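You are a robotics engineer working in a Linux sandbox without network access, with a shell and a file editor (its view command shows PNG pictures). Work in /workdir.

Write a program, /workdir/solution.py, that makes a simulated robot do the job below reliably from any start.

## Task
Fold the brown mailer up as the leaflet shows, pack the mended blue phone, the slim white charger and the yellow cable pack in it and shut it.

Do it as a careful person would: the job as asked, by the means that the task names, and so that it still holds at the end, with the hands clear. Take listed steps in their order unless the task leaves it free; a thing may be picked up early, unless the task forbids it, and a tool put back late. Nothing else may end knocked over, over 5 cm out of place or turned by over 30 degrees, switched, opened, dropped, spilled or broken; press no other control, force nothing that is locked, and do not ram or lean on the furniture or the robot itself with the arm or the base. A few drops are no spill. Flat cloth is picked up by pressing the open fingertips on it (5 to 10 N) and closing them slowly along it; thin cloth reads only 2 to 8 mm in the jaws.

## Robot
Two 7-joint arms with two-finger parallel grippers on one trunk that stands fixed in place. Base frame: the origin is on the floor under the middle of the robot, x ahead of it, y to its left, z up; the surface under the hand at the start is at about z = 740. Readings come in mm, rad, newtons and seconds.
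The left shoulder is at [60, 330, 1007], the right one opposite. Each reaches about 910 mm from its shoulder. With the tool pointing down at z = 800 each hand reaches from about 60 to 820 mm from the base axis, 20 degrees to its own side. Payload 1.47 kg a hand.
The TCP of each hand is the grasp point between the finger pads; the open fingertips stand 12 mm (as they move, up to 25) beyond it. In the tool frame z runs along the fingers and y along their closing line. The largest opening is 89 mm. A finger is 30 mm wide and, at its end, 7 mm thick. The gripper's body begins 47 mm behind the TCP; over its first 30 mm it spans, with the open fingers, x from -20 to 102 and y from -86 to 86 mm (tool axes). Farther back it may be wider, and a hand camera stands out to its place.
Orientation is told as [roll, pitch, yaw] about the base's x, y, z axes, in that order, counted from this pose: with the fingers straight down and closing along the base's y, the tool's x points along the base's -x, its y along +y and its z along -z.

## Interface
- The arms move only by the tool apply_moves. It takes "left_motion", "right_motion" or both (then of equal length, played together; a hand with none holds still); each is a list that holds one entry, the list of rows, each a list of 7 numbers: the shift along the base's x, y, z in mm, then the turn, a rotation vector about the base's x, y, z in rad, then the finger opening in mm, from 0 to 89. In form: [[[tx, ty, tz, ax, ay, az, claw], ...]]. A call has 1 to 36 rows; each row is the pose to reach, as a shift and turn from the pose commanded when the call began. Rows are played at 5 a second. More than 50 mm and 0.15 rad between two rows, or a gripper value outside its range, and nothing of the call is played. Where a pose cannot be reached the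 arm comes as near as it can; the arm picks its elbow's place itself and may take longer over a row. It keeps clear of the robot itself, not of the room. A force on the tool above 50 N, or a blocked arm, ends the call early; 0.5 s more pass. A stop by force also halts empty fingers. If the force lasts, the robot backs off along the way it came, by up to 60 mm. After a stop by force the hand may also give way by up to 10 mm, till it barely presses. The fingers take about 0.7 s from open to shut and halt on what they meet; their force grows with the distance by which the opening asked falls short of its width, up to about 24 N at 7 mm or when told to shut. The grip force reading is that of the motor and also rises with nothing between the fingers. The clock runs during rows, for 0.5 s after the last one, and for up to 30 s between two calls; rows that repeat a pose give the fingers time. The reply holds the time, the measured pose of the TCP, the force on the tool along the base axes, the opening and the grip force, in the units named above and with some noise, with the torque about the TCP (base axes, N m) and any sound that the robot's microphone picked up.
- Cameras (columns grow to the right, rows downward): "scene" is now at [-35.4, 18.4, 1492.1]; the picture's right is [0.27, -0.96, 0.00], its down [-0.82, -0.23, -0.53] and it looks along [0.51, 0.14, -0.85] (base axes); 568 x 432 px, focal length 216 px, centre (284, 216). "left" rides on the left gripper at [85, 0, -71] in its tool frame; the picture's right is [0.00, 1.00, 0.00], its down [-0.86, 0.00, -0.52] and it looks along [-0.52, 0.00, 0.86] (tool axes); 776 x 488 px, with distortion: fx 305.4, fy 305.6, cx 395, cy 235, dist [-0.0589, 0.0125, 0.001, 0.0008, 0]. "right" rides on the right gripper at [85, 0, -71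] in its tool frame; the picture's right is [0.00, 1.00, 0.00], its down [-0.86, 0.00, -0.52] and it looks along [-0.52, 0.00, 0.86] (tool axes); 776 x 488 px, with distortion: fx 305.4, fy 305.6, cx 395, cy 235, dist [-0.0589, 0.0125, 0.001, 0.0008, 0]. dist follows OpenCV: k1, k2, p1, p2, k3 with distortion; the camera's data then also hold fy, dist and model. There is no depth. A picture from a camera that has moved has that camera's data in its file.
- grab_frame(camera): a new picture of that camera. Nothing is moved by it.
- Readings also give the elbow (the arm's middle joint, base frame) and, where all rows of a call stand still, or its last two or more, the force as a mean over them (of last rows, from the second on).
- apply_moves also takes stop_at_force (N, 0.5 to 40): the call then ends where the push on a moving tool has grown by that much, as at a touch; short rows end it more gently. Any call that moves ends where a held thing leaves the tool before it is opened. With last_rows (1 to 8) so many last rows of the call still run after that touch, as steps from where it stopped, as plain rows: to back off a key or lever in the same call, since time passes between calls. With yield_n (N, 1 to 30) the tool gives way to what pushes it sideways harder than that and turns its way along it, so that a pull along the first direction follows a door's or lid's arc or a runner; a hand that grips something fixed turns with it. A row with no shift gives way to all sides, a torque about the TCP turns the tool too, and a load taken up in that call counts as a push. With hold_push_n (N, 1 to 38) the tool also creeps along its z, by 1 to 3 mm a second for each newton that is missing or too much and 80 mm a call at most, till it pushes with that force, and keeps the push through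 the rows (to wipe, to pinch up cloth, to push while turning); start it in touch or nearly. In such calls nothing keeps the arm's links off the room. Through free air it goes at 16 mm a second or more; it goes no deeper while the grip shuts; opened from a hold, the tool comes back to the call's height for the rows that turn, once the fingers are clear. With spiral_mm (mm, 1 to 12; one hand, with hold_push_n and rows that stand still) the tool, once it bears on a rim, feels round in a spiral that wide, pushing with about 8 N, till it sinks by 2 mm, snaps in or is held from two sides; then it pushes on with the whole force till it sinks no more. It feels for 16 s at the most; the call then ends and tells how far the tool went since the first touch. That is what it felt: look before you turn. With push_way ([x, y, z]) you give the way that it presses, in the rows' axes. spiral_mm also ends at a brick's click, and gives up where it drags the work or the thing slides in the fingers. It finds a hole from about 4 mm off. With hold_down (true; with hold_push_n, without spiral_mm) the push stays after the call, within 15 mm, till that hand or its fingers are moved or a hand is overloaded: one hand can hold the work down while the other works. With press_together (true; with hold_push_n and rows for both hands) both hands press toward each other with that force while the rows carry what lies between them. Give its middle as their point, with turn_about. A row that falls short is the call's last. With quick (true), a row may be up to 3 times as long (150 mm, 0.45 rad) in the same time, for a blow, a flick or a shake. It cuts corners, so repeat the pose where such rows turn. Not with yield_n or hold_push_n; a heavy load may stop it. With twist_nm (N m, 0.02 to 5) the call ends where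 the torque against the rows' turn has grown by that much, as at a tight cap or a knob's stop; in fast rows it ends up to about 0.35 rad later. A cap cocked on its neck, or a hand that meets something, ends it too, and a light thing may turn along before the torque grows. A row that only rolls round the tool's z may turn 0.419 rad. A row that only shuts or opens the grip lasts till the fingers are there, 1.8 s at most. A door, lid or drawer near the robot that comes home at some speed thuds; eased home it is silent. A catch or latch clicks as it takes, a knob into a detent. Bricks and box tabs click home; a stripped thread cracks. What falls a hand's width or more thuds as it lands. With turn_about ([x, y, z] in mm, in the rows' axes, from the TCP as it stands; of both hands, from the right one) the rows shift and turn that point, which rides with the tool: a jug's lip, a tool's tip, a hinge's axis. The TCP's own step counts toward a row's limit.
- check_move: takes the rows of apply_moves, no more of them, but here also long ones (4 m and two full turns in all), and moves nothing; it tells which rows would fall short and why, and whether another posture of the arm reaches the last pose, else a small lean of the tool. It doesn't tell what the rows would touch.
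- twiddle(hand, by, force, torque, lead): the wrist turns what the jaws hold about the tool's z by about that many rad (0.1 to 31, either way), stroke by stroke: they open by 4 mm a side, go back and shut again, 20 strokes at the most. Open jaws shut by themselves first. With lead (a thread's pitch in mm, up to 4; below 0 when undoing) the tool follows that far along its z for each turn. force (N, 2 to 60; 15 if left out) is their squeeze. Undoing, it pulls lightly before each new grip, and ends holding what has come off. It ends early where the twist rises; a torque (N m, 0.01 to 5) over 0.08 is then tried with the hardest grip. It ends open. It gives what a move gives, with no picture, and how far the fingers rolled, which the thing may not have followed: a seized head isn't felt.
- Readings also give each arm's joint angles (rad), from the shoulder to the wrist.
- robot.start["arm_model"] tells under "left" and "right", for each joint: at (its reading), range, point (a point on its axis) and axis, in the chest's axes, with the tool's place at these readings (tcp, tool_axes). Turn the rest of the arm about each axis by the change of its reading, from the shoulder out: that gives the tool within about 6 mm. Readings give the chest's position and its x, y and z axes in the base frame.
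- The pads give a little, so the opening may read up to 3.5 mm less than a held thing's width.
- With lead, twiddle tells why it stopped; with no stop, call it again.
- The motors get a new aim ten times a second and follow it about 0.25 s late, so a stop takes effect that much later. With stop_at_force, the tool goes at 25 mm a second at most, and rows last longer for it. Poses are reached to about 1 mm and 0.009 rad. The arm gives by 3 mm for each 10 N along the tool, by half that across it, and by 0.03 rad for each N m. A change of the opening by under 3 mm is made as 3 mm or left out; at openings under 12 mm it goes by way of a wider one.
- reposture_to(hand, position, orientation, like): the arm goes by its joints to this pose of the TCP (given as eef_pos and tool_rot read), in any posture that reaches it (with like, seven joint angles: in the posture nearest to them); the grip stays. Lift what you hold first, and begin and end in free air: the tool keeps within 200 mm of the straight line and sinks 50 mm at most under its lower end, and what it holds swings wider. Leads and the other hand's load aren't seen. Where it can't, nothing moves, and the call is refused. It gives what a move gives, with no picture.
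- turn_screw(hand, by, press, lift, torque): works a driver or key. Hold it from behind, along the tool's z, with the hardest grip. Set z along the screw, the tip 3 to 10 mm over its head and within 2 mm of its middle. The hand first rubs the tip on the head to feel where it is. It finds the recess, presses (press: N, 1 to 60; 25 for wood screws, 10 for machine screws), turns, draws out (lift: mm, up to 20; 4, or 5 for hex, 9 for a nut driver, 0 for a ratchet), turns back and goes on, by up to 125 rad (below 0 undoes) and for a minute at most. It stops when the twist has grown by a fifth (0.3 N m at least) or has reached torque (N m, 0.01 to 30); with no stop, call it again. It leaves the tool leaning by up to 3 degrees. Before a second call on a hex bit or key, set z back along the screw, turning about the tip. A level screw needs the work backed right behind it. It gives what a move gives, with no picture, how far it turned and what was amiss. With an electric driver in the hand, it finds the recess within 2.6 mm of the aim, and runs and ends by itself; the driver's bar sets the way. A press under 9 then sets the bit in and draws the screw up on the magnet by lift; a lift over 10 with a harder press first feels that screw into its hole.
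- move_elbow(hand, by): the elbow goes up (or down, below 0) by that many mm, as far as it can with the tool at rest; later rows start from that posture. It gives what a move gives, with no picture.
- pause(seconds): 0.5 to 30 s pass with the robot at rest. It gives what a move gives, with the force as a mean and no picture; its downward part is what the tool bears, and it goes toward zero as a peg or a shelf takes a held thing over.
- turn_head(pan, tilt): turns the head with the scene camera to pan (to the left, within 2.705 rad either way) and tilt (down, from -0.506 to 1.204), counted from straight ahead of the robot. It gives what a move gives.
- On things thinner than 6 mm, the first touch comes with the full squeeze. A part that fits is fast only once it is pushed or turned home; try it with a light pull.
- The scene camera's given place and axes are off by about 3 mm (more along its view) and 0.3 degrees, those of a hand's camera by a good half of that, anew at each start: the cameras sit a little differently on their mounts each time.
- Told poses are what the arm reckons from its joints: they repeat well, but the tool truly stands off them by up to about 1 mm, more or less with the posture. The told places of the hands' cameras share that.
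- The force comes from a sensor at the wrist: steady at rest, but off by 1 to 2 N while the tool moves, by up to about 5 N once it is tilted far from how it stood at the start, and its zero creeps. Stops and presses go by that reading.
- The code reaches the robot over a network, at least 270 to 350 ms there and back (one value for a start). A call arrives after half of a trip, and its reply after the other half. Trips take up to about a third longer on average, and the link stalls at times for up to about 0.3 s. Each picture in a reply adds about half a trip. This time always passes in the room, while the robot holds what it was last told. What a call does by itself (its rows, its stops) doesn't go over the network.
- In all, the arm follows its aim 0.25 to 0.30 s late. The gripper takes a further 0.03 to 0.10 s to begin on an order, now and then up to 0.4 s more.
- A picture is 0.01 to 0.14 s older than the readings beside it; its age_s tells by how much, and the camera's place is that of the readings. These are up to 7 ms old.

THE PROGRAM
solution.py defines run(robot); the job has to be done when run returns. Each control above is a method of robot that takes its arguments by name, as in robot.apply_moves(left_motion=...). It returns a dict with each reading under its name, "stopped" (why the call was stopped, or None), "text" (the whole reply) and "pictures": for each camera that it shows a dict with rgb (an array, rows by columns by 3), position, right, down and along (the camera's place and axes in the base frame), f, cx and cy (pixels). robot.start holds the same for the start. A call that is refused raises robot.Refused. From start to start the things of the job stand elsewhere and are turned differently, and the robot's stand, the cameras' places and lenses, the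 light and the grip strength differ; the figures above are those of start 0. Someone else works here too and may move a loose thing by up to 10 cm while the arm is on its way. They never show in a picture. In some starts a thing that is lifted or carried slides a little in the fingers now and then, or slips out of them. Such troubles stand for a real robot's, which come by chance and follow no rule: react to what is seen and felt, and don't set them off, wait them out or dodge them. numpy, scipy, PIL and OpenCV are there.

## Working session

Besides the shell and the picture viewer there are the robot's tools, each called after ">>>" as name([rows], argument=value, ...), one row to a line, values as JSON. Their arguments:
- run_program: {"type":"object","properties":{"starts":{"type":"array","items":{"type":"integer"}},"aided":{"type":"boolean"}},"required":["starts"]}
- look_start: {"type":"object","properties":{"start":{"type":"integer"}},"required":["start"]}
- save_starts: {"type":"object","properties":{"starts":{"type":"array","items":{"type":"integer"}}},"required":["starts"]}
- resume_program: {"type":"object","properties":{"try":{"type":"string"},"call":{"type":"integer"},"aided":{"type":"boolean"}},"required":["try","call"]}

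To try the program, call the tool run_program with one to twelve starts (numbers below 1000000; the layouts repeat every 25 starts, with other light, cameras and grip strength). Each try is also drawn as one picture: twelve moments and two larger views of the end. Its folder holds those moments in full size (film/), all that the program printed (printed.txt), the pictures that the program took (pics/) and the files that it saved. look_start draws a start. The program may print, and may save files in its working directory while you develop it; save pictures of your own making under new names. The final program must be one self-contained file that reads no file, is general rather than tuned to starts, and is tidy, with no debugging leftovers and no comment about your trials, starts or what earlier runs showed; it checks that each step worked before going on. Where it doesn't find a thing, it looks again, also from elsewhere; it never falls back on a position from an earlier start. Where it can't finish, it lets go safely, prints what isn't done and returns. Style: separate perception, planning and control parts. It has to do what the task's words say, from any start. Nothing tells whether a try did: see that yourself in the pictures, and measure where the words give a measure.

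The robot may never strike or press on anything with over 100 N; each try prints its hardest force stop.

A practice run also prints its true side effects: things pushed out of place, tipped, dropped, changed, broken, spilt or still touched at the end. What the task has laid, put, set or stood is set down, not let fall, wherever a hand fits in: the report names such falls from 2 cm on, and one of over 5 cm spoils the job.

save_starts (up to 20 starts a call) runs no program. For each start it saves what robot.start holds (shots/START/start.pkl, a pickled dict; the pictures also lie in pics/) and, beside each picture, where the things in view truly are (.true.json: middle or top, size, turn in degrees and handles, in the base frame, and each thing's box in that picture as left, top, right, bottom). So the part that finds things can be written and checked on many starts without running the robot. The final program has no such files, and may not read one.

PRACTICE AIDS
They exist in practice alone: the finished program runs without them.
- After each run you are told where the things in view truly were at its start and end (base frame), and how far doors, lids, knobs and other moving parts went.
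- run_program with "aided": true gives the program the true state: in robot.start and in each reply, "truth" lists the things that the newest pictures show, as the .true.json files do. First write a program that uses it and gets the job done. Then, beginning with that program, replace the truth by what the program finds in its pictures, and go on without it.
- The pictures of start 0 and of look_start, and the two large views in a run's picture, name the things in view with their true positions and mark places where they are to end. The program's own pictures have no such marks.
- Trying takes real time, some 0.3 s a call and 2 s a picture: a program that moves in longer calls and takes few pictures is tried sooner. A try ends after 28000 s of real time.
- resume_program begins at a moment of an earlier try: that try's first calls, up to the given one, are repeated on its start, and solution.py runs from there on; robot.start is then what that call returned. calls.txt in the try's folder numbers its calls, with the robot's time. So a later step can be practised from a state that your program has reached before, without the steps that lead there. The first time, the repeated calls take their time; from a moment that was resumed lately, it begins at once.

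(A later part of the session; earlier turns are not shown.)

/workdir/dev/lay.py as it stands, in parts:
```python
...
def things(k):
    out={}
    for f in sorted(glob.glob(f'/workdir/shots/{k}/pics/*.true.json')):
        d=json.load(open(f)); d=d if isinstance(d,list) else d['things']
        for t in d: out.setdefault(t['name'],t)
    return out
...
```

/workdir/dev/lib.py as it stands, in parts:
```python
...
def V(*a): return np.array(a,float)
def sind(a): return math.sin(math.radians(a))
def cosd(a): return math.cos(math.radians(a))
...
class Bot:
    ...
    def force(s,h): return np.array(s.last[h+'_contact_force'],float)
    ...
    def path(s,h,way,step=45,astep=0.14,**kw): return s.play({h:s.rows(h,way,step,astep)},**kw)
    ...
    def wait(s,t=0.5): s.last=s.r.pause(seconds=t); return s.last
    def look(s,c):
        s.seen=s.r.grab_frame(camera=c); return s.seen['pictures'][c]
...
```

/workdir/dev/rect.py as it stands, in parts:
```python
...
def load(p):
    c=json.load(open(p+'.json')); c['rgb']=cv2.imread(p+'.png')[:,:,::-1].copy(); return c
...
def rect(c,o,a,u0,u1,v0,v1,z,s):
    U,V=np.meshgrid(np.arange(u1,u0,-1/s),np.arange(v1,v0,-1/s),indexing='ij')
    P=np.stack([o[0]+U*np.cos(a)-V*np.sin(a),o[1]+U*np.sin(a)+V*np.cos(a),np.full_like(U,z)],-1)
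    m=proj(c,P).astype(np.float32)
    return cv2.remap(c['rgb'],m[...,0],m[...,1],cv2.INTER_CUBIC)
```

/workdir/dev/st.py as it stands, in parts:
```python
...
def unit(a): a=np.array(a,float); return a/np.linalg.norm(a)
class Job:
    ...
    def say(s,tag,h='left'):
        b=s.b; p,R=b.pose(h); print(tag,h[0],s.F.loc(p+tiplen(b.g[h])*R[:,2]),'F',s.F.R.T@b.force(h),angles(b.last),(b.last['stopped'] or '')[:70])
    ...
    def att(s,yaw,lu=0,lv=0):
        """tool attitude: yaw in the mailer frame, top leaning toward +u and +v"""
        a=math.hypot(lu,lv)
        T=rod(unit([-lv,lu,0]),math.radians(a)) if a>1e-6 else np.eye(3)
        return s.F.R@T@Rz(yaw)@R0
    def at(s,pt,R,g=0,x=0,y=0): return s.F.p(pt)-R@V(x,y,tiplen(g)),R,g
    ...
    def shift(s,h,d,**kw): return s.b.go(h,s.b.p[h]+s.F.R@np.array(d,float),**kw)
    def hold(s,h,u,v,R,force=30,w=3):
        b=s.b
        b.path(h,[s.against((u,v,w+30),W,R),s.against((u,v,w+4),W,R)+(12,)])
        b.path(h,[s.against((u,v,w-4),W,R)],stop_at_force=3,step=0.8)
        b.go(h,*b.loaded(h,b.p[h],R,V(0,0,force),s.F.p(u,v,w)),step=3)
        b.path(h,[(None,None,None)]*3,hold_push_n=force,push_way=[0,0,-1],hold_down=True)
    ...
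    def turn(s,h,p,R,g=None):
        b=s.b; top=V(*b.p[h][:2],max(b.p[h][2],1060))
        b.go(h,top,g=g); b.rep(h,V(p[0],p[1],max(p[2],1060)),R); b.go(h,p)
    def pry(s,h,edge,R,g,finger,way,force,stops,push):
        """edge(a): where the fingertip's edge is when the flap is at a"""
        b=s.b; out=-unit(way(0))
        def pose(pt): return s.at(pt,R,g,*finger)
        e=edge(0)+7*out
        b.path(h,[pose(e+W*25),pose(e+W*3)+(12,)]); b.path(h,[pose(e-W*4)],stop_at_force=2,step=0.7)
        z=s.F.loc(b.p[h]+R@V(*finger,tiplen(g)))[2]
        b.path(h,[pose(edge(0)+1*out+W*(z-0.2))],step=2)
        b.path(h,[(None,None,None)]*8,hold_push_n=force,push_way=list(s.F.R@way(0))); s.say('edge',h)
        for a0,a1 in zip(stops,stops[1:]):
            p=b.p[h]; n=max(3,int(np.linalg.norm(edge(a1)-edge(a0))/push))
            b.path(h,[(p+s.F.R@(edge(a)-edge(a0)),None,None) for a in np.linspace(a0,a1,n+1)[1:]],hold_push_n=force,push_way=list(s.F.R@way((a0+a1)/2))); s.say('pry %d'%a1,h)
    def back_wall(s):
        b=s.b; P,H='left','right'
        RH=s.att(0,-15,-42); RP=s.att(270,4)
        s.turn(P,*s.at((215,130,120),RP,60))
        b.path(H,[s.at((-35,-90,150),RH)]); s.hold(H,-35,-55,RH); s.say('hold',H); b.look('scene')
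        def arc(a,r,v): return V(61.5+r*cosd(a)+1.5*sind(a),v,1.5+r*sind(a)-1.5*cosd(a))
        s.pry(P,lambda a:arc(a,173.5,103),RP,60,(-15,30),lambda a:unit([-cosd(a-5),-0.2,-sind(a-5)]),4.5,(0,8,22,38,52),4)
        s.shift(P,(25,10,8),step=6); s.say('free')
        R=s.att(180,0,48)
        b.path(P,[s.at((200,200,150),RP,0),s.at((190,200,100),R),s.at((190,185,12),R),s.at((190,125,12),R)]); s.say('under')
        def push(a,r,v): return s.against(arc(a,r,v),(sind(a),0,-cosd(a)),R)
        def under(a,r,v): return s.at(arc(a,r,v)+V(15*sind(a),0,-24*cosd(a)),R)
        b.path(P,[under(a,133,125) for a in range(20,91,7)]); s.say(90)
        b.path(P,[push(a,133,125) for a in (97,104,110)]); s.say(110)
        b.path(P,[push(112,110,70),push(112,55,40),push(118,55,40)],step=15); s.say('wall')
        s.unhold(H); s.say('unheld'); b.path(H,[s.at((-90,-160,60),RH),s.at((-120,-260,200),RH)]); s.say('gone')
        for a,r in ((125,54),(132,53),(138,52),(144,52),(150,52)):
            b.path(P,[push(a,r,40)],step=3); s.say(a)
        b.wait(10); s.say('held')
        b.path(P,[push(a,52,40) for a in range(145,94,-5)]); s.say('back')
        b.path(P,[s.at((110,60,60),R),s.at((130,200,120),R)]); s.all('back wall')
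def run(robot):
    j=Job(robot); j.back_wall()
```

View /workdir/start0/pics/000_scene.png

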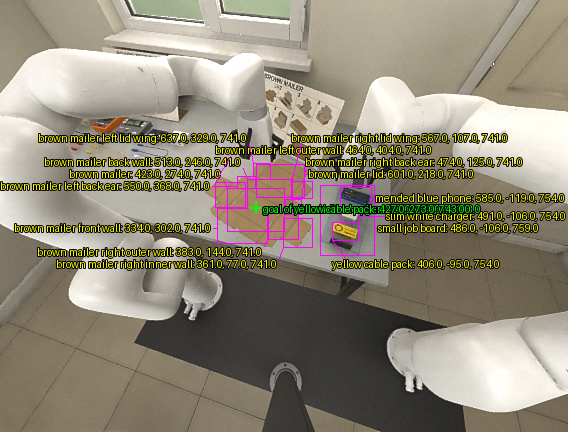

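View /workdir/start0/pics/000_left.png

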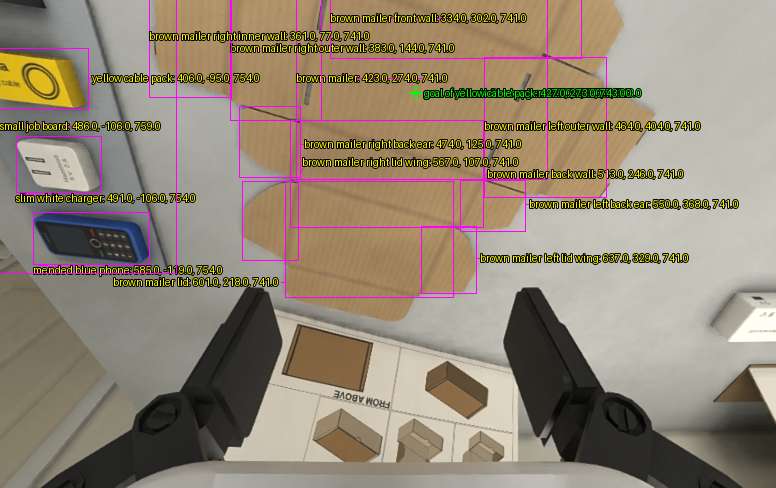

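```bash
cd /workdir; cat shots/0/pics/000_left.true.json | python3 -c "
import json,sys
d=json.load(sys.stdin)
for t in (d if isinstance(d,list) else d.get('things',d)): print(t)
"; ls runs/030_start0; cat dev/lay.py dev/rect.py dev/mont.py; ls pics
```

```text
{'name': 'brown mailer', 'centre': [423.0, 274.0, 741.0], 'size': [206.0, 123.0, 3.0], 'yaw': -108.0, 'tilt': 0, 'foot_top_z': [740.0, 743.0], 'box': [296, -25, 547, 179]}
{'name': 'mended blue phone', 'centre': [585.0, -119.0, 754.0], 'size': [54.0, 120.0, 16.0], 'yaw': 172.0, 'tilt': 0, 'foot_top_z': [746.0, 762.0], 'box': [33, 212, 149, 264]}
{'name': 'brown mailer inside', 'top': [427.0, 273.0, 743.0], 'size': [162.0, 96.0], 'yaw': -108.0}
{'name': 'slim white charger', 'centre': [491.0, -106.0, 754.0], 'size': [50.0, 60.0, 17.0], 'yaw': 172.0, 'tilt': 0, 'foot_top_z': [746.0, 763.0], 'box': [16, 136, 101, 192]}
{'name': 'yellow cable pack', 'centre': [406.0, -95.0, 754.0], 'size': [90.0, 40.0, 16.0], 'yaw': 82.0, 'tilt': 0, 'foot_top_z': [746.0, 762.0], 'box': [-7, 48, 88, 109]}
{'name': 'small job board', 'centre': [486.0, -106.0, 759.0], 'size': [150.0, 300.0, 38.0], 'yaw': 82.0, 'tilt': 0, 'foot_top_z': [740.0, 778.0], 'box': [-8, -20, 176, 273]}
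{'name': 'brown mailer back wall', 'centre': [513.0, 246.0, 741.0], 'moves': 'turns', 'axis': [-0.3, -0.95, 0.0], 'pivot': [482.0, 256.0, 741.0], 'now': -0.0, 'shut_open': [90.0, 0.0], 'box': [290, 120, 483, 227]}
{'name': 'brown mailer lid', 'centre': [601.0, 218.0, 741.0], 'moves': 'turns', 'axis': [-0.3, -0.95, 0.0], 'pivot': [544.0, 236.0, 741.0], 'now': -0.0, 'shut_open': [90.0, 0.0], 'box': [285, 181, 453, 297]}
{'name': 'brown mailer right back ear', 'centre': [474.0, 125.0, 741.0], 'handles': [[463.0, 105.0, 741.0]], 'moves': 'turns', 'axis': [-0.95, 0.3, 0.0], 'pivot': [484.0, 150.0, 741.0], 'now': 0.0, 'shut_open': [90.0, 0.0], 'box': [239, 106, 300, 177]}
{'name': 'brown mailer left back ear', 'centre': [550.0, 368.0, 741.0], 'handles': [[553.0, 390.0, 741.0]], 'moves': 'turns', 'axis': [0.95, -0.3, 0.0], 'pivot': [544.0, 341.0, 741.0], 'now': 0.0, 'shut_open': [90.0, 0.0], 'box': [460, 180, 525, 231]}
{'name': 'brown mailer right outer wall', 'centre': [383.0, 144.0, 741.0], 'moves': 'turns', 'axis': [-0.95, 0.3, 0.0], 'pivot': [392.0, 176.0, 741.0], 'now': 0.0, 'shut_open': [90.0, 0.0], 'box': [230, -25, 321, 120]}
{'name': 'brown mailer left outer wall', 'centre': [464.0, 404.0, 741.0], 'moves': 'turns', 'axis': [0.95, -0.3, 0.0], 'pivot': [455.0, 373.0, 741.0], 'now': 0.0, 'shut_open': [90.0, 0.0], 'box': [484, 57, 606, 197]}
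{'name': 'brown mailer front wall', 'centre': [334.0, 302.0, 741.0], 'moves': 'turns', 'axis': [0.3, 0.95, 0.0], 'pivot': [365.0, 293.0, 741.0], 'now': 0.0, 'shut_open': [90.0, 0.0], 'box': [330, -26, 581, 58]}
{'name': 'brown mailer right inner wall', 'centre': [361.0, 77.0, 741.0], 'handles': [[354.0, 53.0, 741.0]], 'moves': 'turns', 'axis': [-0.95, 0.3, 0.0], 'pivot': [371.0, 107.0, 741.0], 'now': 0.0, 'shut_open': [90.0, 0.0], 'box': [149, -23, 231, 97]}
{'name': 'brown mailer right lid wing', 'centre': [567.0, 107.0, 741.0], 'handles': [[572.0, 81.0, 741.0]], 'moves': 'turns', 'axis': [-0.95, 0.3, 0.0], 'pivot': [572.0, 131.0, 741.0], 'now': 0.0, 'shut_open': [90.0, 0.0], 'box': [242, 181, 298, 260]}
{'name': 'brown mailer left lid wing', 'centre': [637.0, 329.0, 741.0], 'handles': [[656.0, 348.0, 741.0]], 'moves': 'turns', 'axis': [0.95, -0.3, 0.0], 'pivot': [627.0, 306.0, 741.0], 'now': 0.0, 'shut_open': [90.0, 0.0], 'box': [421, 226, 476, 293]}
calls.txt
film
film.png
pics
printed.txt
solution.py
import json,glob,pickle,numpy as np
def things(k):
    out={}
    for f in sorted(glob.glob(f'/workdir/shots/{k}/pics/*.true.json')):
        d=json.load(open(f)); d=d if isinstance(d,list) else d['things']
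        for t in d: out.setdefault(t['name'],t)
    return out
if __name__=='__main__':
  for k in range(25):
    T=things(k); m=T['brown mailer']; yaw=(m['yaw']+90+180)%360-180; c,s=np.cos(np.radians(yaw)),np.sin(np.radians(yaw))
    def loc(p): d=np.array(p[:2])-m['centre'][:2]; return '(%4d,%4d)'%(c*d[0]+s*d[1],-s*d[0]+c*d[1])
    b=T.get('small job board')
    print(k,m['centre'][:2],'yaw %4d'%yaw,'dR %d dL %d'%(np.hypot(m['centre'][0]-60,m['centre'][1]+330),np.hypot(m['centre'][0]-60,m['centre'][1]-330)),'tray',b['centre'][:2],loc(b['centre']),'rel %4d'%((b['yaw']-yaw+180)%360-180),[ (n.split()[-1],loc(t['centre'])) for n,t in T.items() if 'centre' in t and not n.startswith(('brown','small job','mended','slim','yellow'))][:3])
import cv2,json,numpy as np
def load(p):
    c=json.load(open(p+'.json')); c['rgb']=cv2.imread(p+'.png')[:,:,::-1].copy(); return c
def proj(c,P):
    d=np.asarray(P,float)-np.array(c['position'])
    z=d@np.array(c['along']); x=d@np.array(c['right'])/z; y=d@np.array(c['down'])/z
    if c.get('dist') is not None:
        k1,k2,p1,p2,k3=c['dist']; r2=x*x+y*y; k=1+k1*r2+k2*r2*r2+k3*r2**3
        x,y=x*k+2*p1*x*y+p2*(r2+2*x*x), y*k+p1*(r2+2*y*y)+2*p2*x*y
    return np.stack([c['f']*x+c['cx'],c.get('fy',c['f'])*y+c['cy']],-1)
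def rect(c,o,a,u0,u1,v0,v1,z,s):
    U,V=np.meshgrid(np.arange(u1,u0,-1/s),np.arange(v1,v0,-1/s),indexing='ij')
    P=np.stack([o[0]+U*np.cos(a)-V*np.sin(a),o[1]+U*np.sin(a)+V*np.cos(a),np.full_like(U,z)],-1)
    m=proj(c,P).astype(np.float32)
    return cv2.remap(c['rgb'],m[...,0],m[...,1],cv2.INTER_CUBIC)
import sys
from PIL import Image
out=sys.argv[1]; cols=int(sys.argv[2]); sc=float(sys.argv[3]); fs=sys.argv[4:]
ims=[]
for f in fs:
    im=Image.open(f).convert('RGB')
    if f.endswith('_left.png') or f.endswith('_right.png'): im=im.rotate(180)
    ims.append(im.resize((int(im.width*sc),int(im.height*sc)),Image.LANCZOS))
w=max(i.width for i in ims);h=max(i.height for i in ims)
W=Image.new('RGB',(w*cols,h*((len(ims)+cols-1)//cols)))
from PIL import ImageDraw
for i,im in enumerate(ims):
    ImageDraw.Draw(im).text((3,3),fs[i].split('/')[-1],fill=(255,255,0))
    W.paste(im,((i%cols)*w,(i//cols)*h))
W.save(out)
```

```bash
cd /workdir; ls -la pics | head -60; ls runs/003_start0/pics runs/004_start0/pics | head -40
```

```text
total 8
drwxr-xr-x 2 agent agent 4096 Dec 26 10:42 .
drwxr-xr-x 7 agent agent 4096 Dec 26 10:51 ..
runs/003_start0/pics:
000_left.json
000_left.png
000_right.json
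000_right.png
000_scene.json
000_scene.png
003_left.json
003_left.png
006_left.json
006_left.png
008_left.json
008_left.png
010_left.json
010_left.png
013_left.json
013_left.png
015_left.json
015_left.png
018_left.json
018_left.png
020_left.json
020_left.png
023_left.json
023_left.png
025_left.json
025_left.png
026_scene.json
026_scene.png

runs/004_start0/pics:
000_left.json
000_left.png
000_right.json
000_right.png
000_scene.json
000_scene.png
003_left.json
003_left.png
006_left.json
```

View /workdir/runs/030_start0/film.png

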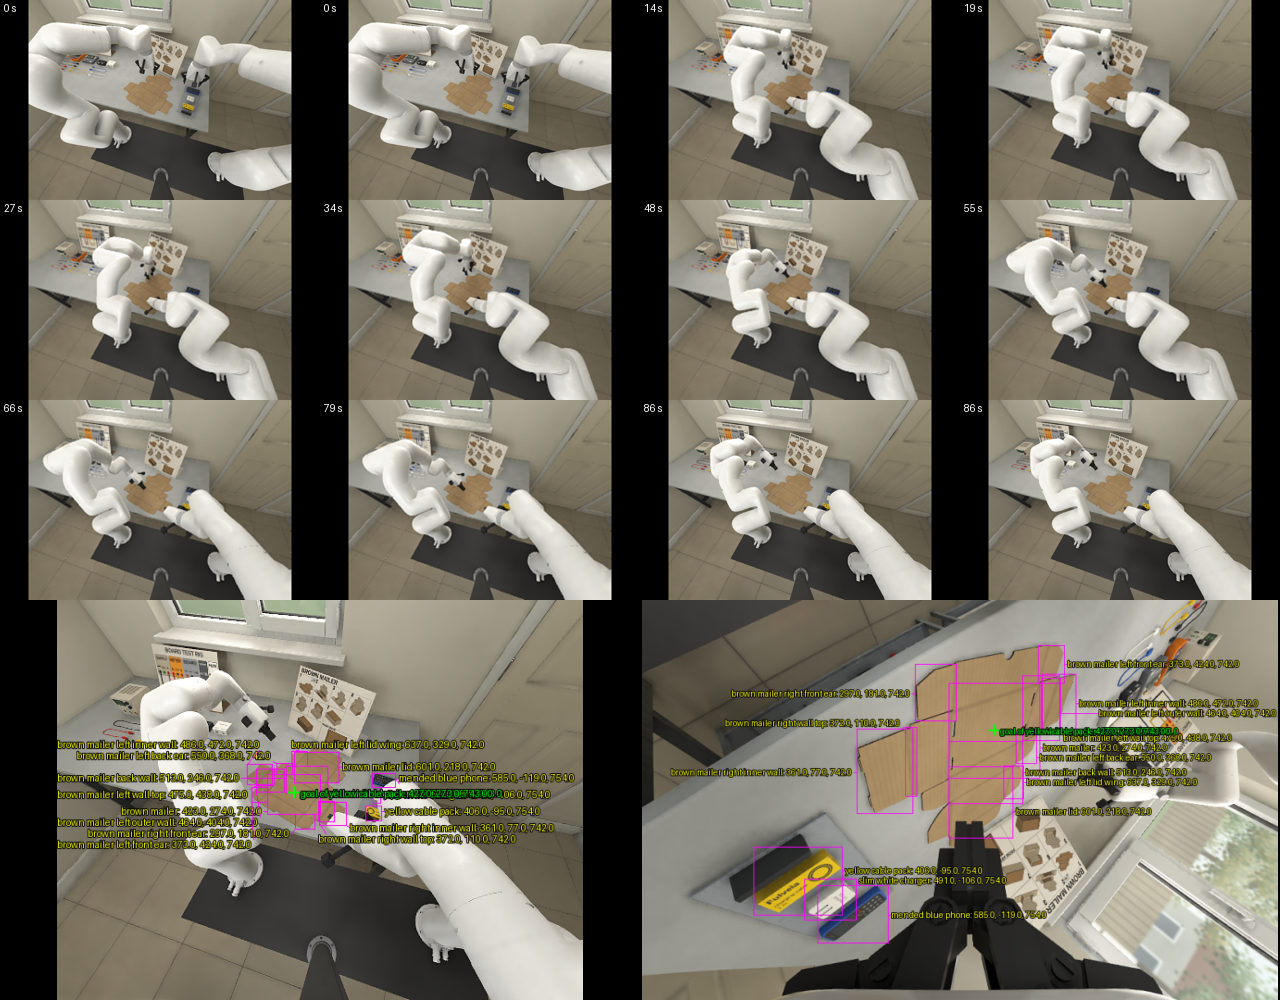

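```bash
cd /workdir; python3 dev/lay.py | cut -c1-200; cat runs/030_start0/calls.txt | cut -c1-150 | head -24
python3 - <<'E'
s=open('dev/st.py').read()
s=s[:s.index('def run(robot)')]
open('dev/st.py','w').write(s)
E
cat > dev/x.py <<'E'
def run(robot):
    s=Job(robot); b=s.b; P,H='left','right'
    RH=s.att(0,-15,-42); RP=s.att(270+19,3.8,1.3)
    s.turn(P,*s.at((215,130,120),RP,60))
    b.path(H,[s.at((-35,-90,150),RH)]); s.hold(H,-35,-55,RH); s.say('hold',H); b.look('scene')
    def arc(a):
        d=min(0.8*a/1.5,12)+max(0,a-22)*0.6; w=a-0.63*d
        return V(61.5+65*cosd(w)+108.5*cosd(w+d),103,65*sind(w)+108.5*sind(w+d))
    s.pry(P,arc,RP,60,(-15,30),lambda a:unit([-cosd(a),-0.33,-sind(a)]),7.5,(0,4,8,12,16,20,24,28,32),3)
    s.shift(P,(25,10,8),step=6); s.say('free'); b.wait(2); s.say('rest')
E
cat > mk <<'E'
#!/bin/bash
cd /workdir; cat dev/lib.py dev/st.py ${1:-dev/x.py} > solution.py; python3 -m py_compile solution.py
E
chmod +x mk; ./mk
```

```text
0 [423.0, 274.0] yaw  -18 dR 704 dL 367 tray [486.0, -106.0] ( 177,-341) rel  100 []
1 [411.0, 195.0] yaw  -35 dR 631 dL 376 tray [384.0, -174.0] ( 189,-317) rel  117 []
1 0.2 s grab_frame
2 1.6 s apply_moves
3 7.1 s reposture_to
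4 8.9 s apply_moves
5 11.6 s apply_moves
6 13.7 s apply_moves
7 16.7 s apply_moves
8 19.2 s apply_moves
9 20.6 s apply_moves
10 21.0 s grab_frame
11 23.2 s apply_moves
12 25.4 s apply_moves
13 26.9 s apply_moves
14 29.4 s apply_moves
15 31.4 s apply_moves
16 34.3 s apply_moves
17 37.5 s apply_moves
18 40.4 s apply_moves
19 42.2 s apply_moves
20 47.9 s apply_moves
21 51.0 s apply_moves
22 52.5 s apply_moves
23 55.3 s apply_moves
24 57.8 s apply_movesTraceback (most recent call last):
  File "/workdir/dev/lay.py", line 13, in <module>
    print(k,m['centre'][:2],'yaw %4d'%yaw,'dR %d dL %d'%(np.hypot(m['centre'][0]-60,m['centre'][1]+330),np.hypot(m['centre'][0]-60,m['centre'][1]-330)),'tray',b['centre'][:2],loc(b['centre']),'rel %4d'%((b['yaw']-yaw+180)%360-180),[ (n.split()[-1],loc(t['centre'])) for n,t in T.items() if 'centre' in t and not n.startswith(('brown','small job','mended','slim','yellow'))][:3])
                                                                                                                                                               ~^^^^^^^^^^
TypeError: 'NoneType' object is not subscriptable
```

>>> run_program(starts=[0], aided=true)

```text
start 0: the program ran to its end; ended at 49 s after 24 calls; force stops 0; side effects: mailer is still touched; picture: runs/031_start0/film.png
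truly, at the start (base frame, mm): brown mailer middle [423.0, 274.0, 741.0], turned -108.0 degrees; mended blue phone middle [585.0, -119.0, 754.0], turned 172.0 degrees; brown mailer inside top [427.0, 273.0, 743.0], turned -108.0 degrees; slim white charger middle [491.0, -106.0, 754.0], turned 172.0 degrees; yellow cable pack middle [406.0, -95.0, 754.0], turned 82.0 degrees; small job board middle [486.0, -106.0, 759.0], turned 82.0 degrees; brown mailer back wall middle [513.0, 246.0, 741.0], turned to -0.0 degrees (shut 90.0, open 0.0); brown mailer lid middle [601.0, 218.0, 741.0], turned to -0.0 degrees (shut 90.0, open 0.0); brown mailer right back ear middle [474.0, 125.0, 741.0], turned to 0.0 degrees (shut 90.0, open 0.0); brown mailer left back ear middle [550.0, 368.0, 741.0], turned to 0.0 degrees (shut 90.0, open 0.0); brown mailer right outer wall middle [383.0, 144.0, 741.0], turned to 0.0 degrees (shut 90.0, open 0.0); brown mailer left outer wall middle [464.0, 404.0, 741.0], turned to 0.0 degrees (shut 90.0, open 0.0); brown mailer front wall middle [334.0, 302.0, 741.0], turned to 0.0 degrees (shut 90.0, open 0.0); brown mailer right inner wall middle [361.0, 77.0, 741.0], turned to 0.0 degrees (shut 90.0, open 0.0); brown mailer right lid wing middle [567.0, 107.0, 741.0], turned to 0.0 degrees (shut 90.0, open 0.0); brown mailer left lid wing middle [637.0, 329.0, 741.0], turned to 0.0 degrees (shut 90.0, open 0.0)
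truly, at the end (base frame, mm): brown mailer middle [423.0, 274.0, 741.0], turned -107.0 degrees; mended blue phone middle [585.0, -119.0, 754.0], turned 172.0 degrees; brown mailer inside top [427.0, 273.0, 743.0], turned -107.0 degrees; slim white charger middle [491.0, -106.0, 754.0], turned 172.0 degrees; yellow cable pack middle [406.0, -95.0, 754.0], turned 82.0 degrees; brown mailer right front ear middle [296.0, 180.0, 742.0], turned to 0.1 degrees (shut 90.0, open 0.0); brown mailer right outer wall middle [382.0, 145.0, 742.0], turned to 0.1 degrees (shut 90.0, open 0.0); brown mailer front wall middle [333.0, 302.0, 742.0], turned to 0.4 degrees (shut 90.0, open 0.0); brown mailer left lid wing middle [636.0, 330.0, 750.0], turned to 1.0 degrees (shut 90.0, open 0.0); brown mailer right wall top middle [372.0, 110.0, 742.0], turned to -0.0 degrees (shut 90.0, open 0.0); brown mailer right inner wall middle [361.0, 77.0, 742.0], turned to -0.0 degrees (shut 90.0, open 0.0); brown mailer right back ear middle [473.0, 125.0, 742.0], turned to 0.0 degrees (shut 90.0, open 0.0); brown mailer back wall middle [513.0, 246.0, 742.0], turned to 1.3 degrees (shut 90.0, open 0.0); brown mailer left back ear middle [549.0, 368.0, 742.0], turned to -0.0 degrees (shut 90.0, open 0.0); brown mailer lid middle [601.0, 219.0, 749.0], turned to 4.5 degrees (shut 90.0, open 0.0); brown mailer tuck flap middle [685.0, 193.0, 758.0], turned to -0.0 degrees (shut 90.0, open 0.0)
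truly, parts that move: brown mailer back wall turns from 90 (shut) to 0 (open) degrees: -0 at the start, -0 to 17.3 on the way, 1.3 at the end; brown mailer lid turns from 90 (shut) to 0 (open) degrees: -0 at the start, -0 to 23.8 on the way, 4.5 at the end; brown mailer right back ear turns from 90 (shut) to 0 (open) degrees: 0 at the start, 0 to 0 on the way, 0 at the end; brown mailer left back ear turns from 90 (shut) to 0 (open) degrees: 0 at the start, 0 to 0 on the way, -0 at the end; brown mailer right outer wall turns from 90 (shut) to 0 (open) degrees: 0 at the start, 0 to 0.1 on the way, 0.1 at the end; brown mailer left outer wall turns from 90 (shut) to 0 (open) degrees: 0 at the start, 0 to 0 on the way, 0 at the end; brown mailer front wall turns from 90 (shut) to 0 (open) degrees: 0 at the start, 0 to 0.4 on the way, 0.4 at the end; brown mailer right inner wall turns from 90 (shut) to 0 (open) degrees: 0 at the start, 0 to 0 on the way, -0 at the end
hold r [-35.  -55.3   7.2] F [ 1.7  1.9 30.4]  @423,274,741 y-17 t0 
edge l [201.1 107.9   3. ] F [ 7.5  3.1 -0.1]  @423,274,741 y-17 t0 
pry 4 l [200.2 108.1  15.2] F [ 6.5  3.5 -0.4] bw=2.8 lid=2.5 llw=1.5 @423,274,741 y-17 t0 
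pry 8 l [198.5 108.5  27.2] F [6.9 3.4 0.1] bw=5.2 lid=5.0 llw=2.2 @423,274,741 y-17 t0 
pry 12 l [196.1 108.3  39.3] F [6.1 3.1 0.3] bw=7.7 lid=7.3 llw=2.5 @423,274,741 y-17 t0 
pry 16 l [192.9 108.3  50.7] F [5.9 3.1 0.7] bw=10.1 lid=9.7 llw=3.2 @423,274,741 y-17 t0 
pry 20 l [188.3 108.5  62.9] F [6.6 3.2 0.9] bw=12.7 lid=12.3 llw=3.5 @423,274,741 y-17 t0 
pry 24 l [183.5 108.2  73.1] F [6.  3.6 0.5] bw=15.2 lid=14.3 llw=3.8 @423,274,742 y-17 t0 
pry 28 l [177.2 107.8  84. ] F [5.9 3.5 1.5] bw=17.1 lid=17.8 llw=4.1 @423,274,741 y-17 t0 
pry 32 l [169.6 107.9  93.6] F [5.4 3.5 1.7] bw=17.3 lid=23.8 llw=4.1 @423,274,741 y-17 t0 
free l [192.  115.5  98.7] F [-0.7 -0.4 -0.1] bw=1.3 lid=4.5 llw=1.0 @423,274,741 y-17 t0 
rest l [191.8 115.2  98.7] F [-0.6 -0.1 -0.2] bw=1.3 lid=4.5 llw=1.0 @423,274,741 y-17 t0
```

```bash
cd /workdir; python3 - <<'E'
s=open('dev/st.py').read()
s=s.replace("RP=s.att(270,4)","RP=s.att(289,3.8,1.3)")
s=s.replace("s.pry(P,lambda a:arc(a,173.5,103),RP,60,(-15,30),lambda a:unit([-cosd(a-5),-0.2,-sind(a-5)]),4.5,(0,8,22,38,52),4)",
"s.pry(P,lambda a:arc(a,173.5-min(a,22)*0.06,103),RP,60,(-15,30),lambda a:unit([-cosd(a),-0.33,-sind(a)]),lambda a:7-min(a,25)*0.07,(0,8,16,24,32,40,48),3.5)")
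s=s.replace("hold_push_n=force,push_way=list(s.F.R@way(0))","hold_push_n=force(0),push_way=list(s.F.R@way(0))").replace("hold_push_n=force,push_way=list(s.F.R@way((a0","hold_push_n=force(a0),push_way=list(s.F.R@way((a0")
open('dev/st.py','w').write(s)
E
cat > dev/x.py <<'E'
def run(robot):
    s=Job(robot); s.back_wall()
E
./mk
```

```text
(no output)
```

>>> run_program(starts=[0], aided=true)

```text
start 0: the program ran to its end; ended at 90 s after 38 calls; force stops 0; side effects: none; picture: runs/032_start0/film.png
truly, at the start (base frame, mm): brown mailer middle [423.0, 274.0, 741.0], turned -108.0 degrees; mended blue phone middle [585.0, -119.0, 754.0], turned 172.0 degrees; brown mailer inside top [427.0, 273.0, 743.0], turned -108.0 degrees; slim white charger middle [491.0, -106.0, 754.0], turned 172.0 degrees; yellow cable pack middle [406.0, -95.0, 754.0], turned 82.0 degrees; small job board middle [486.0, -106.0, 759.0], turned 82.0 degrees; brown mailer back wall middle [513.0, 246.0, 741.0], turned to -0.0 degrees (shut 90.0, open 0.0); brown mailer lid middle [601.0, 218.0, 741.0], turned to -0.0 degrees (shut 90.0, open 0.0); brown mailer right back ear middle [474.0, 125.0, 741.0], turned to 0.0 degrees (shut 90.0, open 0.0); brown mailer left back ear middle [550.0, 368.0, 741.0], turned to 0.0 degrees (shut 90.0, open 0.0); brown mailer right outer wall middle [383.0, 144.0, 741.0], turned to 0.0 degrees (shut 90.0, open 0.0); brown mailer left outer wall middle [464.0, 404.0, 741.0], turned to 0.0 degrees (shut 90.0, open 0.0); brown mailer front wall middle [334.0, 302.0, 741.0], turned to 0.0 degrees (shut 90.0, open 0.0); brown mailer right inner wall middle [361.0, 77.0, 741.0], turned to 0.0 degrees (shut 90.0, open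 0.0); brown mailer right lid wing middle [567.0, 107.0, 741.0], turned to 0.0 degrees (shut 90.0, open 0.0); brown mailer left lid wing middle [637.0, 329.0, 741.0], turned to 0.0 degrees (shut 90.0, open 0.0)
truly, at the end (base frame, mm): brown mailer middle [423.0, 274.0, 742.0], turned -107.0 degrees; mended blue phone middle [585.0, -119.0, 754.0], turned 172.0 degrees; brown mailer inside top [427.0, 273.0, 743.0], turned -107.0 degrees; slim white charger middle [491.0, -106.0, 754.0], turned 172.0 degrees; yellow cable pack middle [406.0, -95.0, 754.0], turned 82.0 degrees; brown mailer left lid wing middle [635.0, 330.0, 761.0], turned to -0.7 degrees (shut 90.0, open 0.0); brown mailer left back ear middle [549.0, 368.0, 747.0], turned to -0.0 degrees (shut 90.0, open 0.0); brown mailer left inner wall middle [485.0, 472.0, 742.0], turned to -0.0 degrees (shut 90.0, open 0.0); brown mailer left wall top middle [474.0, 438.0, 742.0], turned to -0.0 degrees (shut 90.0, open 0.0); brown mailer left outer wall middle [464.0, 404.0, 742.0], turned to 0.0 degrees (shut 90.0, open 0.0); brown mailer lid middle [600.0, 219.0, 761.0], turned to -1.8 degrees (shut 90.0, open 0.0); brown mailer back wall middle [513.0, 246.0, 747.0], turned to 10.1 degrees (shut 90.0, open 0.0); brown mailer right inner wall middle [361.0, 76.0, 742.0], turned to -0.0 degrees (shut 90.0, open 0.0); brown mailer right front ear middle [297.0, 180.0, 742.0], turned to 0.0 degrees (shut 90.0, open 0.0); brown mailer right wall top middle [372.0, 110.0, 742.0], turned to -0.0 degrees (shut 90.0, open 0.0); brown mailer left front ear middle [373.0, 423.0, 742.0], turned to 0.0 degrees (shut 90.0, open 0.0)
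truly, parts that move: brown mailer back wall turns from 90 (shut) to 0 (open) degrees: -0 at the start, -0 to 39.3 on the way, 10.1 at the end; brown mailer lid turns from 90 (shut) to 0 (open) degrees: -0 at the start, -2 to 13.5 on the way, -1.8 at the end; brown mailer right back ear turns from 90 (shut) to 0 (open) degrees: 0 at the start, 0 to 0 on the way, 0 at the end; brown mailer left back ear turns from 90 (shut) to 0 (open) degrees: 0 at the start, 0 to 0 on the way, -0 at the end; brown mailer right outer wall turns from 90 (shut) to 0 (open) degrees: 0 at the start, 0 to 0.1 on the way, 0 at the end; brown mailer left outer wall turns from 90 (shut) to 0 (open) degrees: 0 at the start, 0 to 0 on the way, 0 at the end; brown mailer front wall turns from 90 (shut) to 0 (open) degrees: 0 at the start, 0 to 0.1 on the way, 0.1 at the end; brown mailer right inner wall turns from 90 (shut) to 0 (open) degrees: 0 at the start, 0 to 0 on the way, -0 at the end
hold r [-35.  -55.3   7.2] F [ 1.7  1.9 30.4]  @423,274,741 y-17 t0 
edge l [201.5 107.9   2.5] F [6.2 2.2 0.1]  @423,274,741 y-17 t0 
pry 8 l [199.  108.   26.7] F [5.7 2.2 0.1] bw=5.2 lid=4.8 llw=1.9 @423,274,741 y-17 t0 
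pry 16 l [193.7 108.1  49.9] F [5.5 2.5 0. ] bw=10.3 lid=9.0 llw=2.6 @423,274,742 y-17 t0 
pry 24 l [184.8 108.   71.9] F [5.1 2.6 0.3] bw=15.3 lid=13.2 llw=3.1 @423,274,742 y-17 t0 
pry 32 l [173.1 107.8  93.7] F [4.7 2.3 1.2] bw=23.3 lid=13.5 llw=3.1 @423,274,742 y-17 t0 
pry 40 l [158.7 107.7 113.8] F [4.9 2.3 2. ] bw=31.4 lid=13.5 llw=3.1 @423,274,741 y-17 t0 
pry 48 l [142.  107.4 131. ] F [4.1 2.5 2.7] bw=39.3 lid=13.5 llw=3.1 @423,274,741 y-17 t0 
free l [163.8 115.7 136.6] F [-0.6 -0.3 -0.1] bw=10.0 lid=-2.0 llw=1.2 @423,274,741 y-17 t0 
!! ['left hand out of reach, approached as far as the arm can: row 18 (row 18: the arm is stretched; short by 1.0 mm and 0.052 rad)']
under l [190.5 198.7 102.1] F [-1.2  0.1  0. ] bw=10.0 llw=1.2 @423,274,741 y-17 t0 
90 l [ 78.5 126.1 133.7] F [-1.4 -0.1 -0.4] bw=9.1 @423,274,741 y-17 t0 
110 l [ 32.3 125.2 133.2] F [-1.1  0.2  0.1] bw=9.2 @423,274,741 y-17 t0 
wall l [50.9 40.2 58.5] F [-1.1  0.2 -0.1] bw=9.2 lid=-2.0 @423,274,741 y-17 t0 
unheld l [51.2 40.4 58.6] F [-1.   0.1 -0.4] bw=10.1 lid=-1.8 @423,274,742 y-17 t0 
gone l [51.2 40.4 58.5] F [-1.1  0.2 -0.2] bw=10.1 lid=-1.8 @423,274,742 y-17 t0 
125 l [44.  40.1 55.5] F [-1.2 -0.1 -0.1] bw=10.1 lid=-1.8 @423,274,742 y-17 t0 
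132 l [37.4 40.5 52.1] F [-1.  -0.   0.1] bw=10.1 lid=-1.8 @423,274,742 y-17 t0 
138 l [32.7 40.1 48.6] F [-1.1  0.2 -0.2] bw=10.1 lid=-1.8 @423,274,742 y-17 t0 
144 l [26.9 40.3 44.2] F [-1.2  0.  -0.2] bw=10.1 lid=-1.8 @423,274,742 y-17 t0 
150 l [23.7 40.  39.3] F [-1.1  0.3 -0.1] bw=10.1 lid=-1.8 @423,274,742 y-17 t0 
held l [23.8 39.9 39.5] F [-1.5  0.2  0.2] bw=10.1 lid=-1.8 @423,274,742 y-17 t0 
back l [74.  40.4 55.4] F [-1.  -0.2  0.4] bw=10.1 lid=-1.8 @423,274,742 y-17 t0 
back wall ALL bw=10.1 lid=-1.8 423,274,742 y-17 t0
```

```bash
cd /workdir; cat > dev/tops.py <<'E'
import sys; sys.path.insert(0,'dev')
from rect import *; from lay import things
ims=[]
for k in range(25):
    c=load(f'shots/{k}/pics/000_scene'); s=0.25
    im=rect(c,(0,0),0,100,1100,-450,800,741,s).copy()
    T=things(k); m=T['brown mailer']; a=np.radians(m['yaw']+90)
    def px(u,v): x=m['centre'][0]+u*np.cos(a)-v*np.sin(a); y=m['centre'][1]+u*np.sin(a)+v*np.cos(a); return (int((800-y)*s),int((1100-x)*s))
    pts=[(-126,156),(-62,156),(-58,238),(58,238),(62,156),(220,147),(246,90),(304,86)]; pts=pts+[(u,-v) for u,v in pts[::-1]]
    cv2.polylines(im,[np.array([px(*p) for p in pts])],True,(255,0,0),1)
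    cv2.putText(im,str(k),(3,14),0,0.5,(255,255,0),1); ims.append(im)
W=np.vstack([np.hstack(ims[i:i+5]) for i in range(0,25,5)])
cv2.imwrite('/tmp/tops.png',W[:,:,::-1])
for k in range(25):
    T=things(k); m=T['brown mailer']; print(k,m['centre'][:2],(m['yaw']+270)%360-180,[(t['centre'][:2],t['yaw']) for n,t in T.items() if n.startswith(('slim',))])
E
python3 dev/tops.py
```

```text
0 [423.0, 274.0] -18.0 [([491.0, -106.0], 172.0)]
1 [411.0, 195.0] -35.0 [([389.0, -175.0], 172.0)]
2 [437.0, 198.0] 4.0 [([519.0, -140.0], -5.0)]
3 [433.0, 170.0] 15.0 [([506.0, -156.0], -5.0)]
4 [588.0, 164.0] 25.0 [([540.0, -210.0], 0.0)]
5 [466.0, 295.0] -26.0 [([490.0, -60.0], 0.0)]
6 [475.0, 199.0] -9.0 [([576.0, -187.0], -15.0)]
7 [461.0, 63.0] -17.0 [([490.0, -260.0], 0.0)]
8 [364.0, 95.0] 19.0 [([569.0, -301.0], -172.0)]
9 [477.0, 114.0] -16.0 [([440.0, -210.0], 0.0)]
10 [452.0, 147.0] 26.0 [([559.0, -231.0], -14.0)]
11 [403.0, 263.0] 5.0 [([439.0, -62.0], 11.0)]
12 [358.0, 142.0] -6.0 [([437.0, -201.0], -2.0)]
13 [380.0, 162.0] -32.0 [([408.0, -221.0], 173.0)]
14 [375.0, 297.0] -35.0 [([420.0, -98.0], 12.0)]
15 [374.0, 223.0] 6.0 [([506.0, -122.0], 170.0)]
16 [477.0, 239.0] -25.0 [([556.0, -160.0], -176.0)]
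17 [459.0, 187.0] 21.0 [([637.0, -174.0], -150.0)]
18 [415.0, 277.0] -13.0 [([475.0, -139.0], -5.0)]
19 [421.0, 146.0] -25.0 [([485.0, -196.0], 178.0)]
20 [403.0, 200.0] -13.0 [([390.0, -160.0], 0.0)]
21 [343.0, 337.0] -25.0 [([390.0, -60.0], 0.0)]
22 [388.0, 185.0] -1.0 [([390.0, -210.0], 0.0)]
23 [518.0, 274.0] 14.0 [([557.0, -109.0], 174.0)]
24 [374.0, 274.0] 11.0 [([440.0, -60.0], 0.0)]
```

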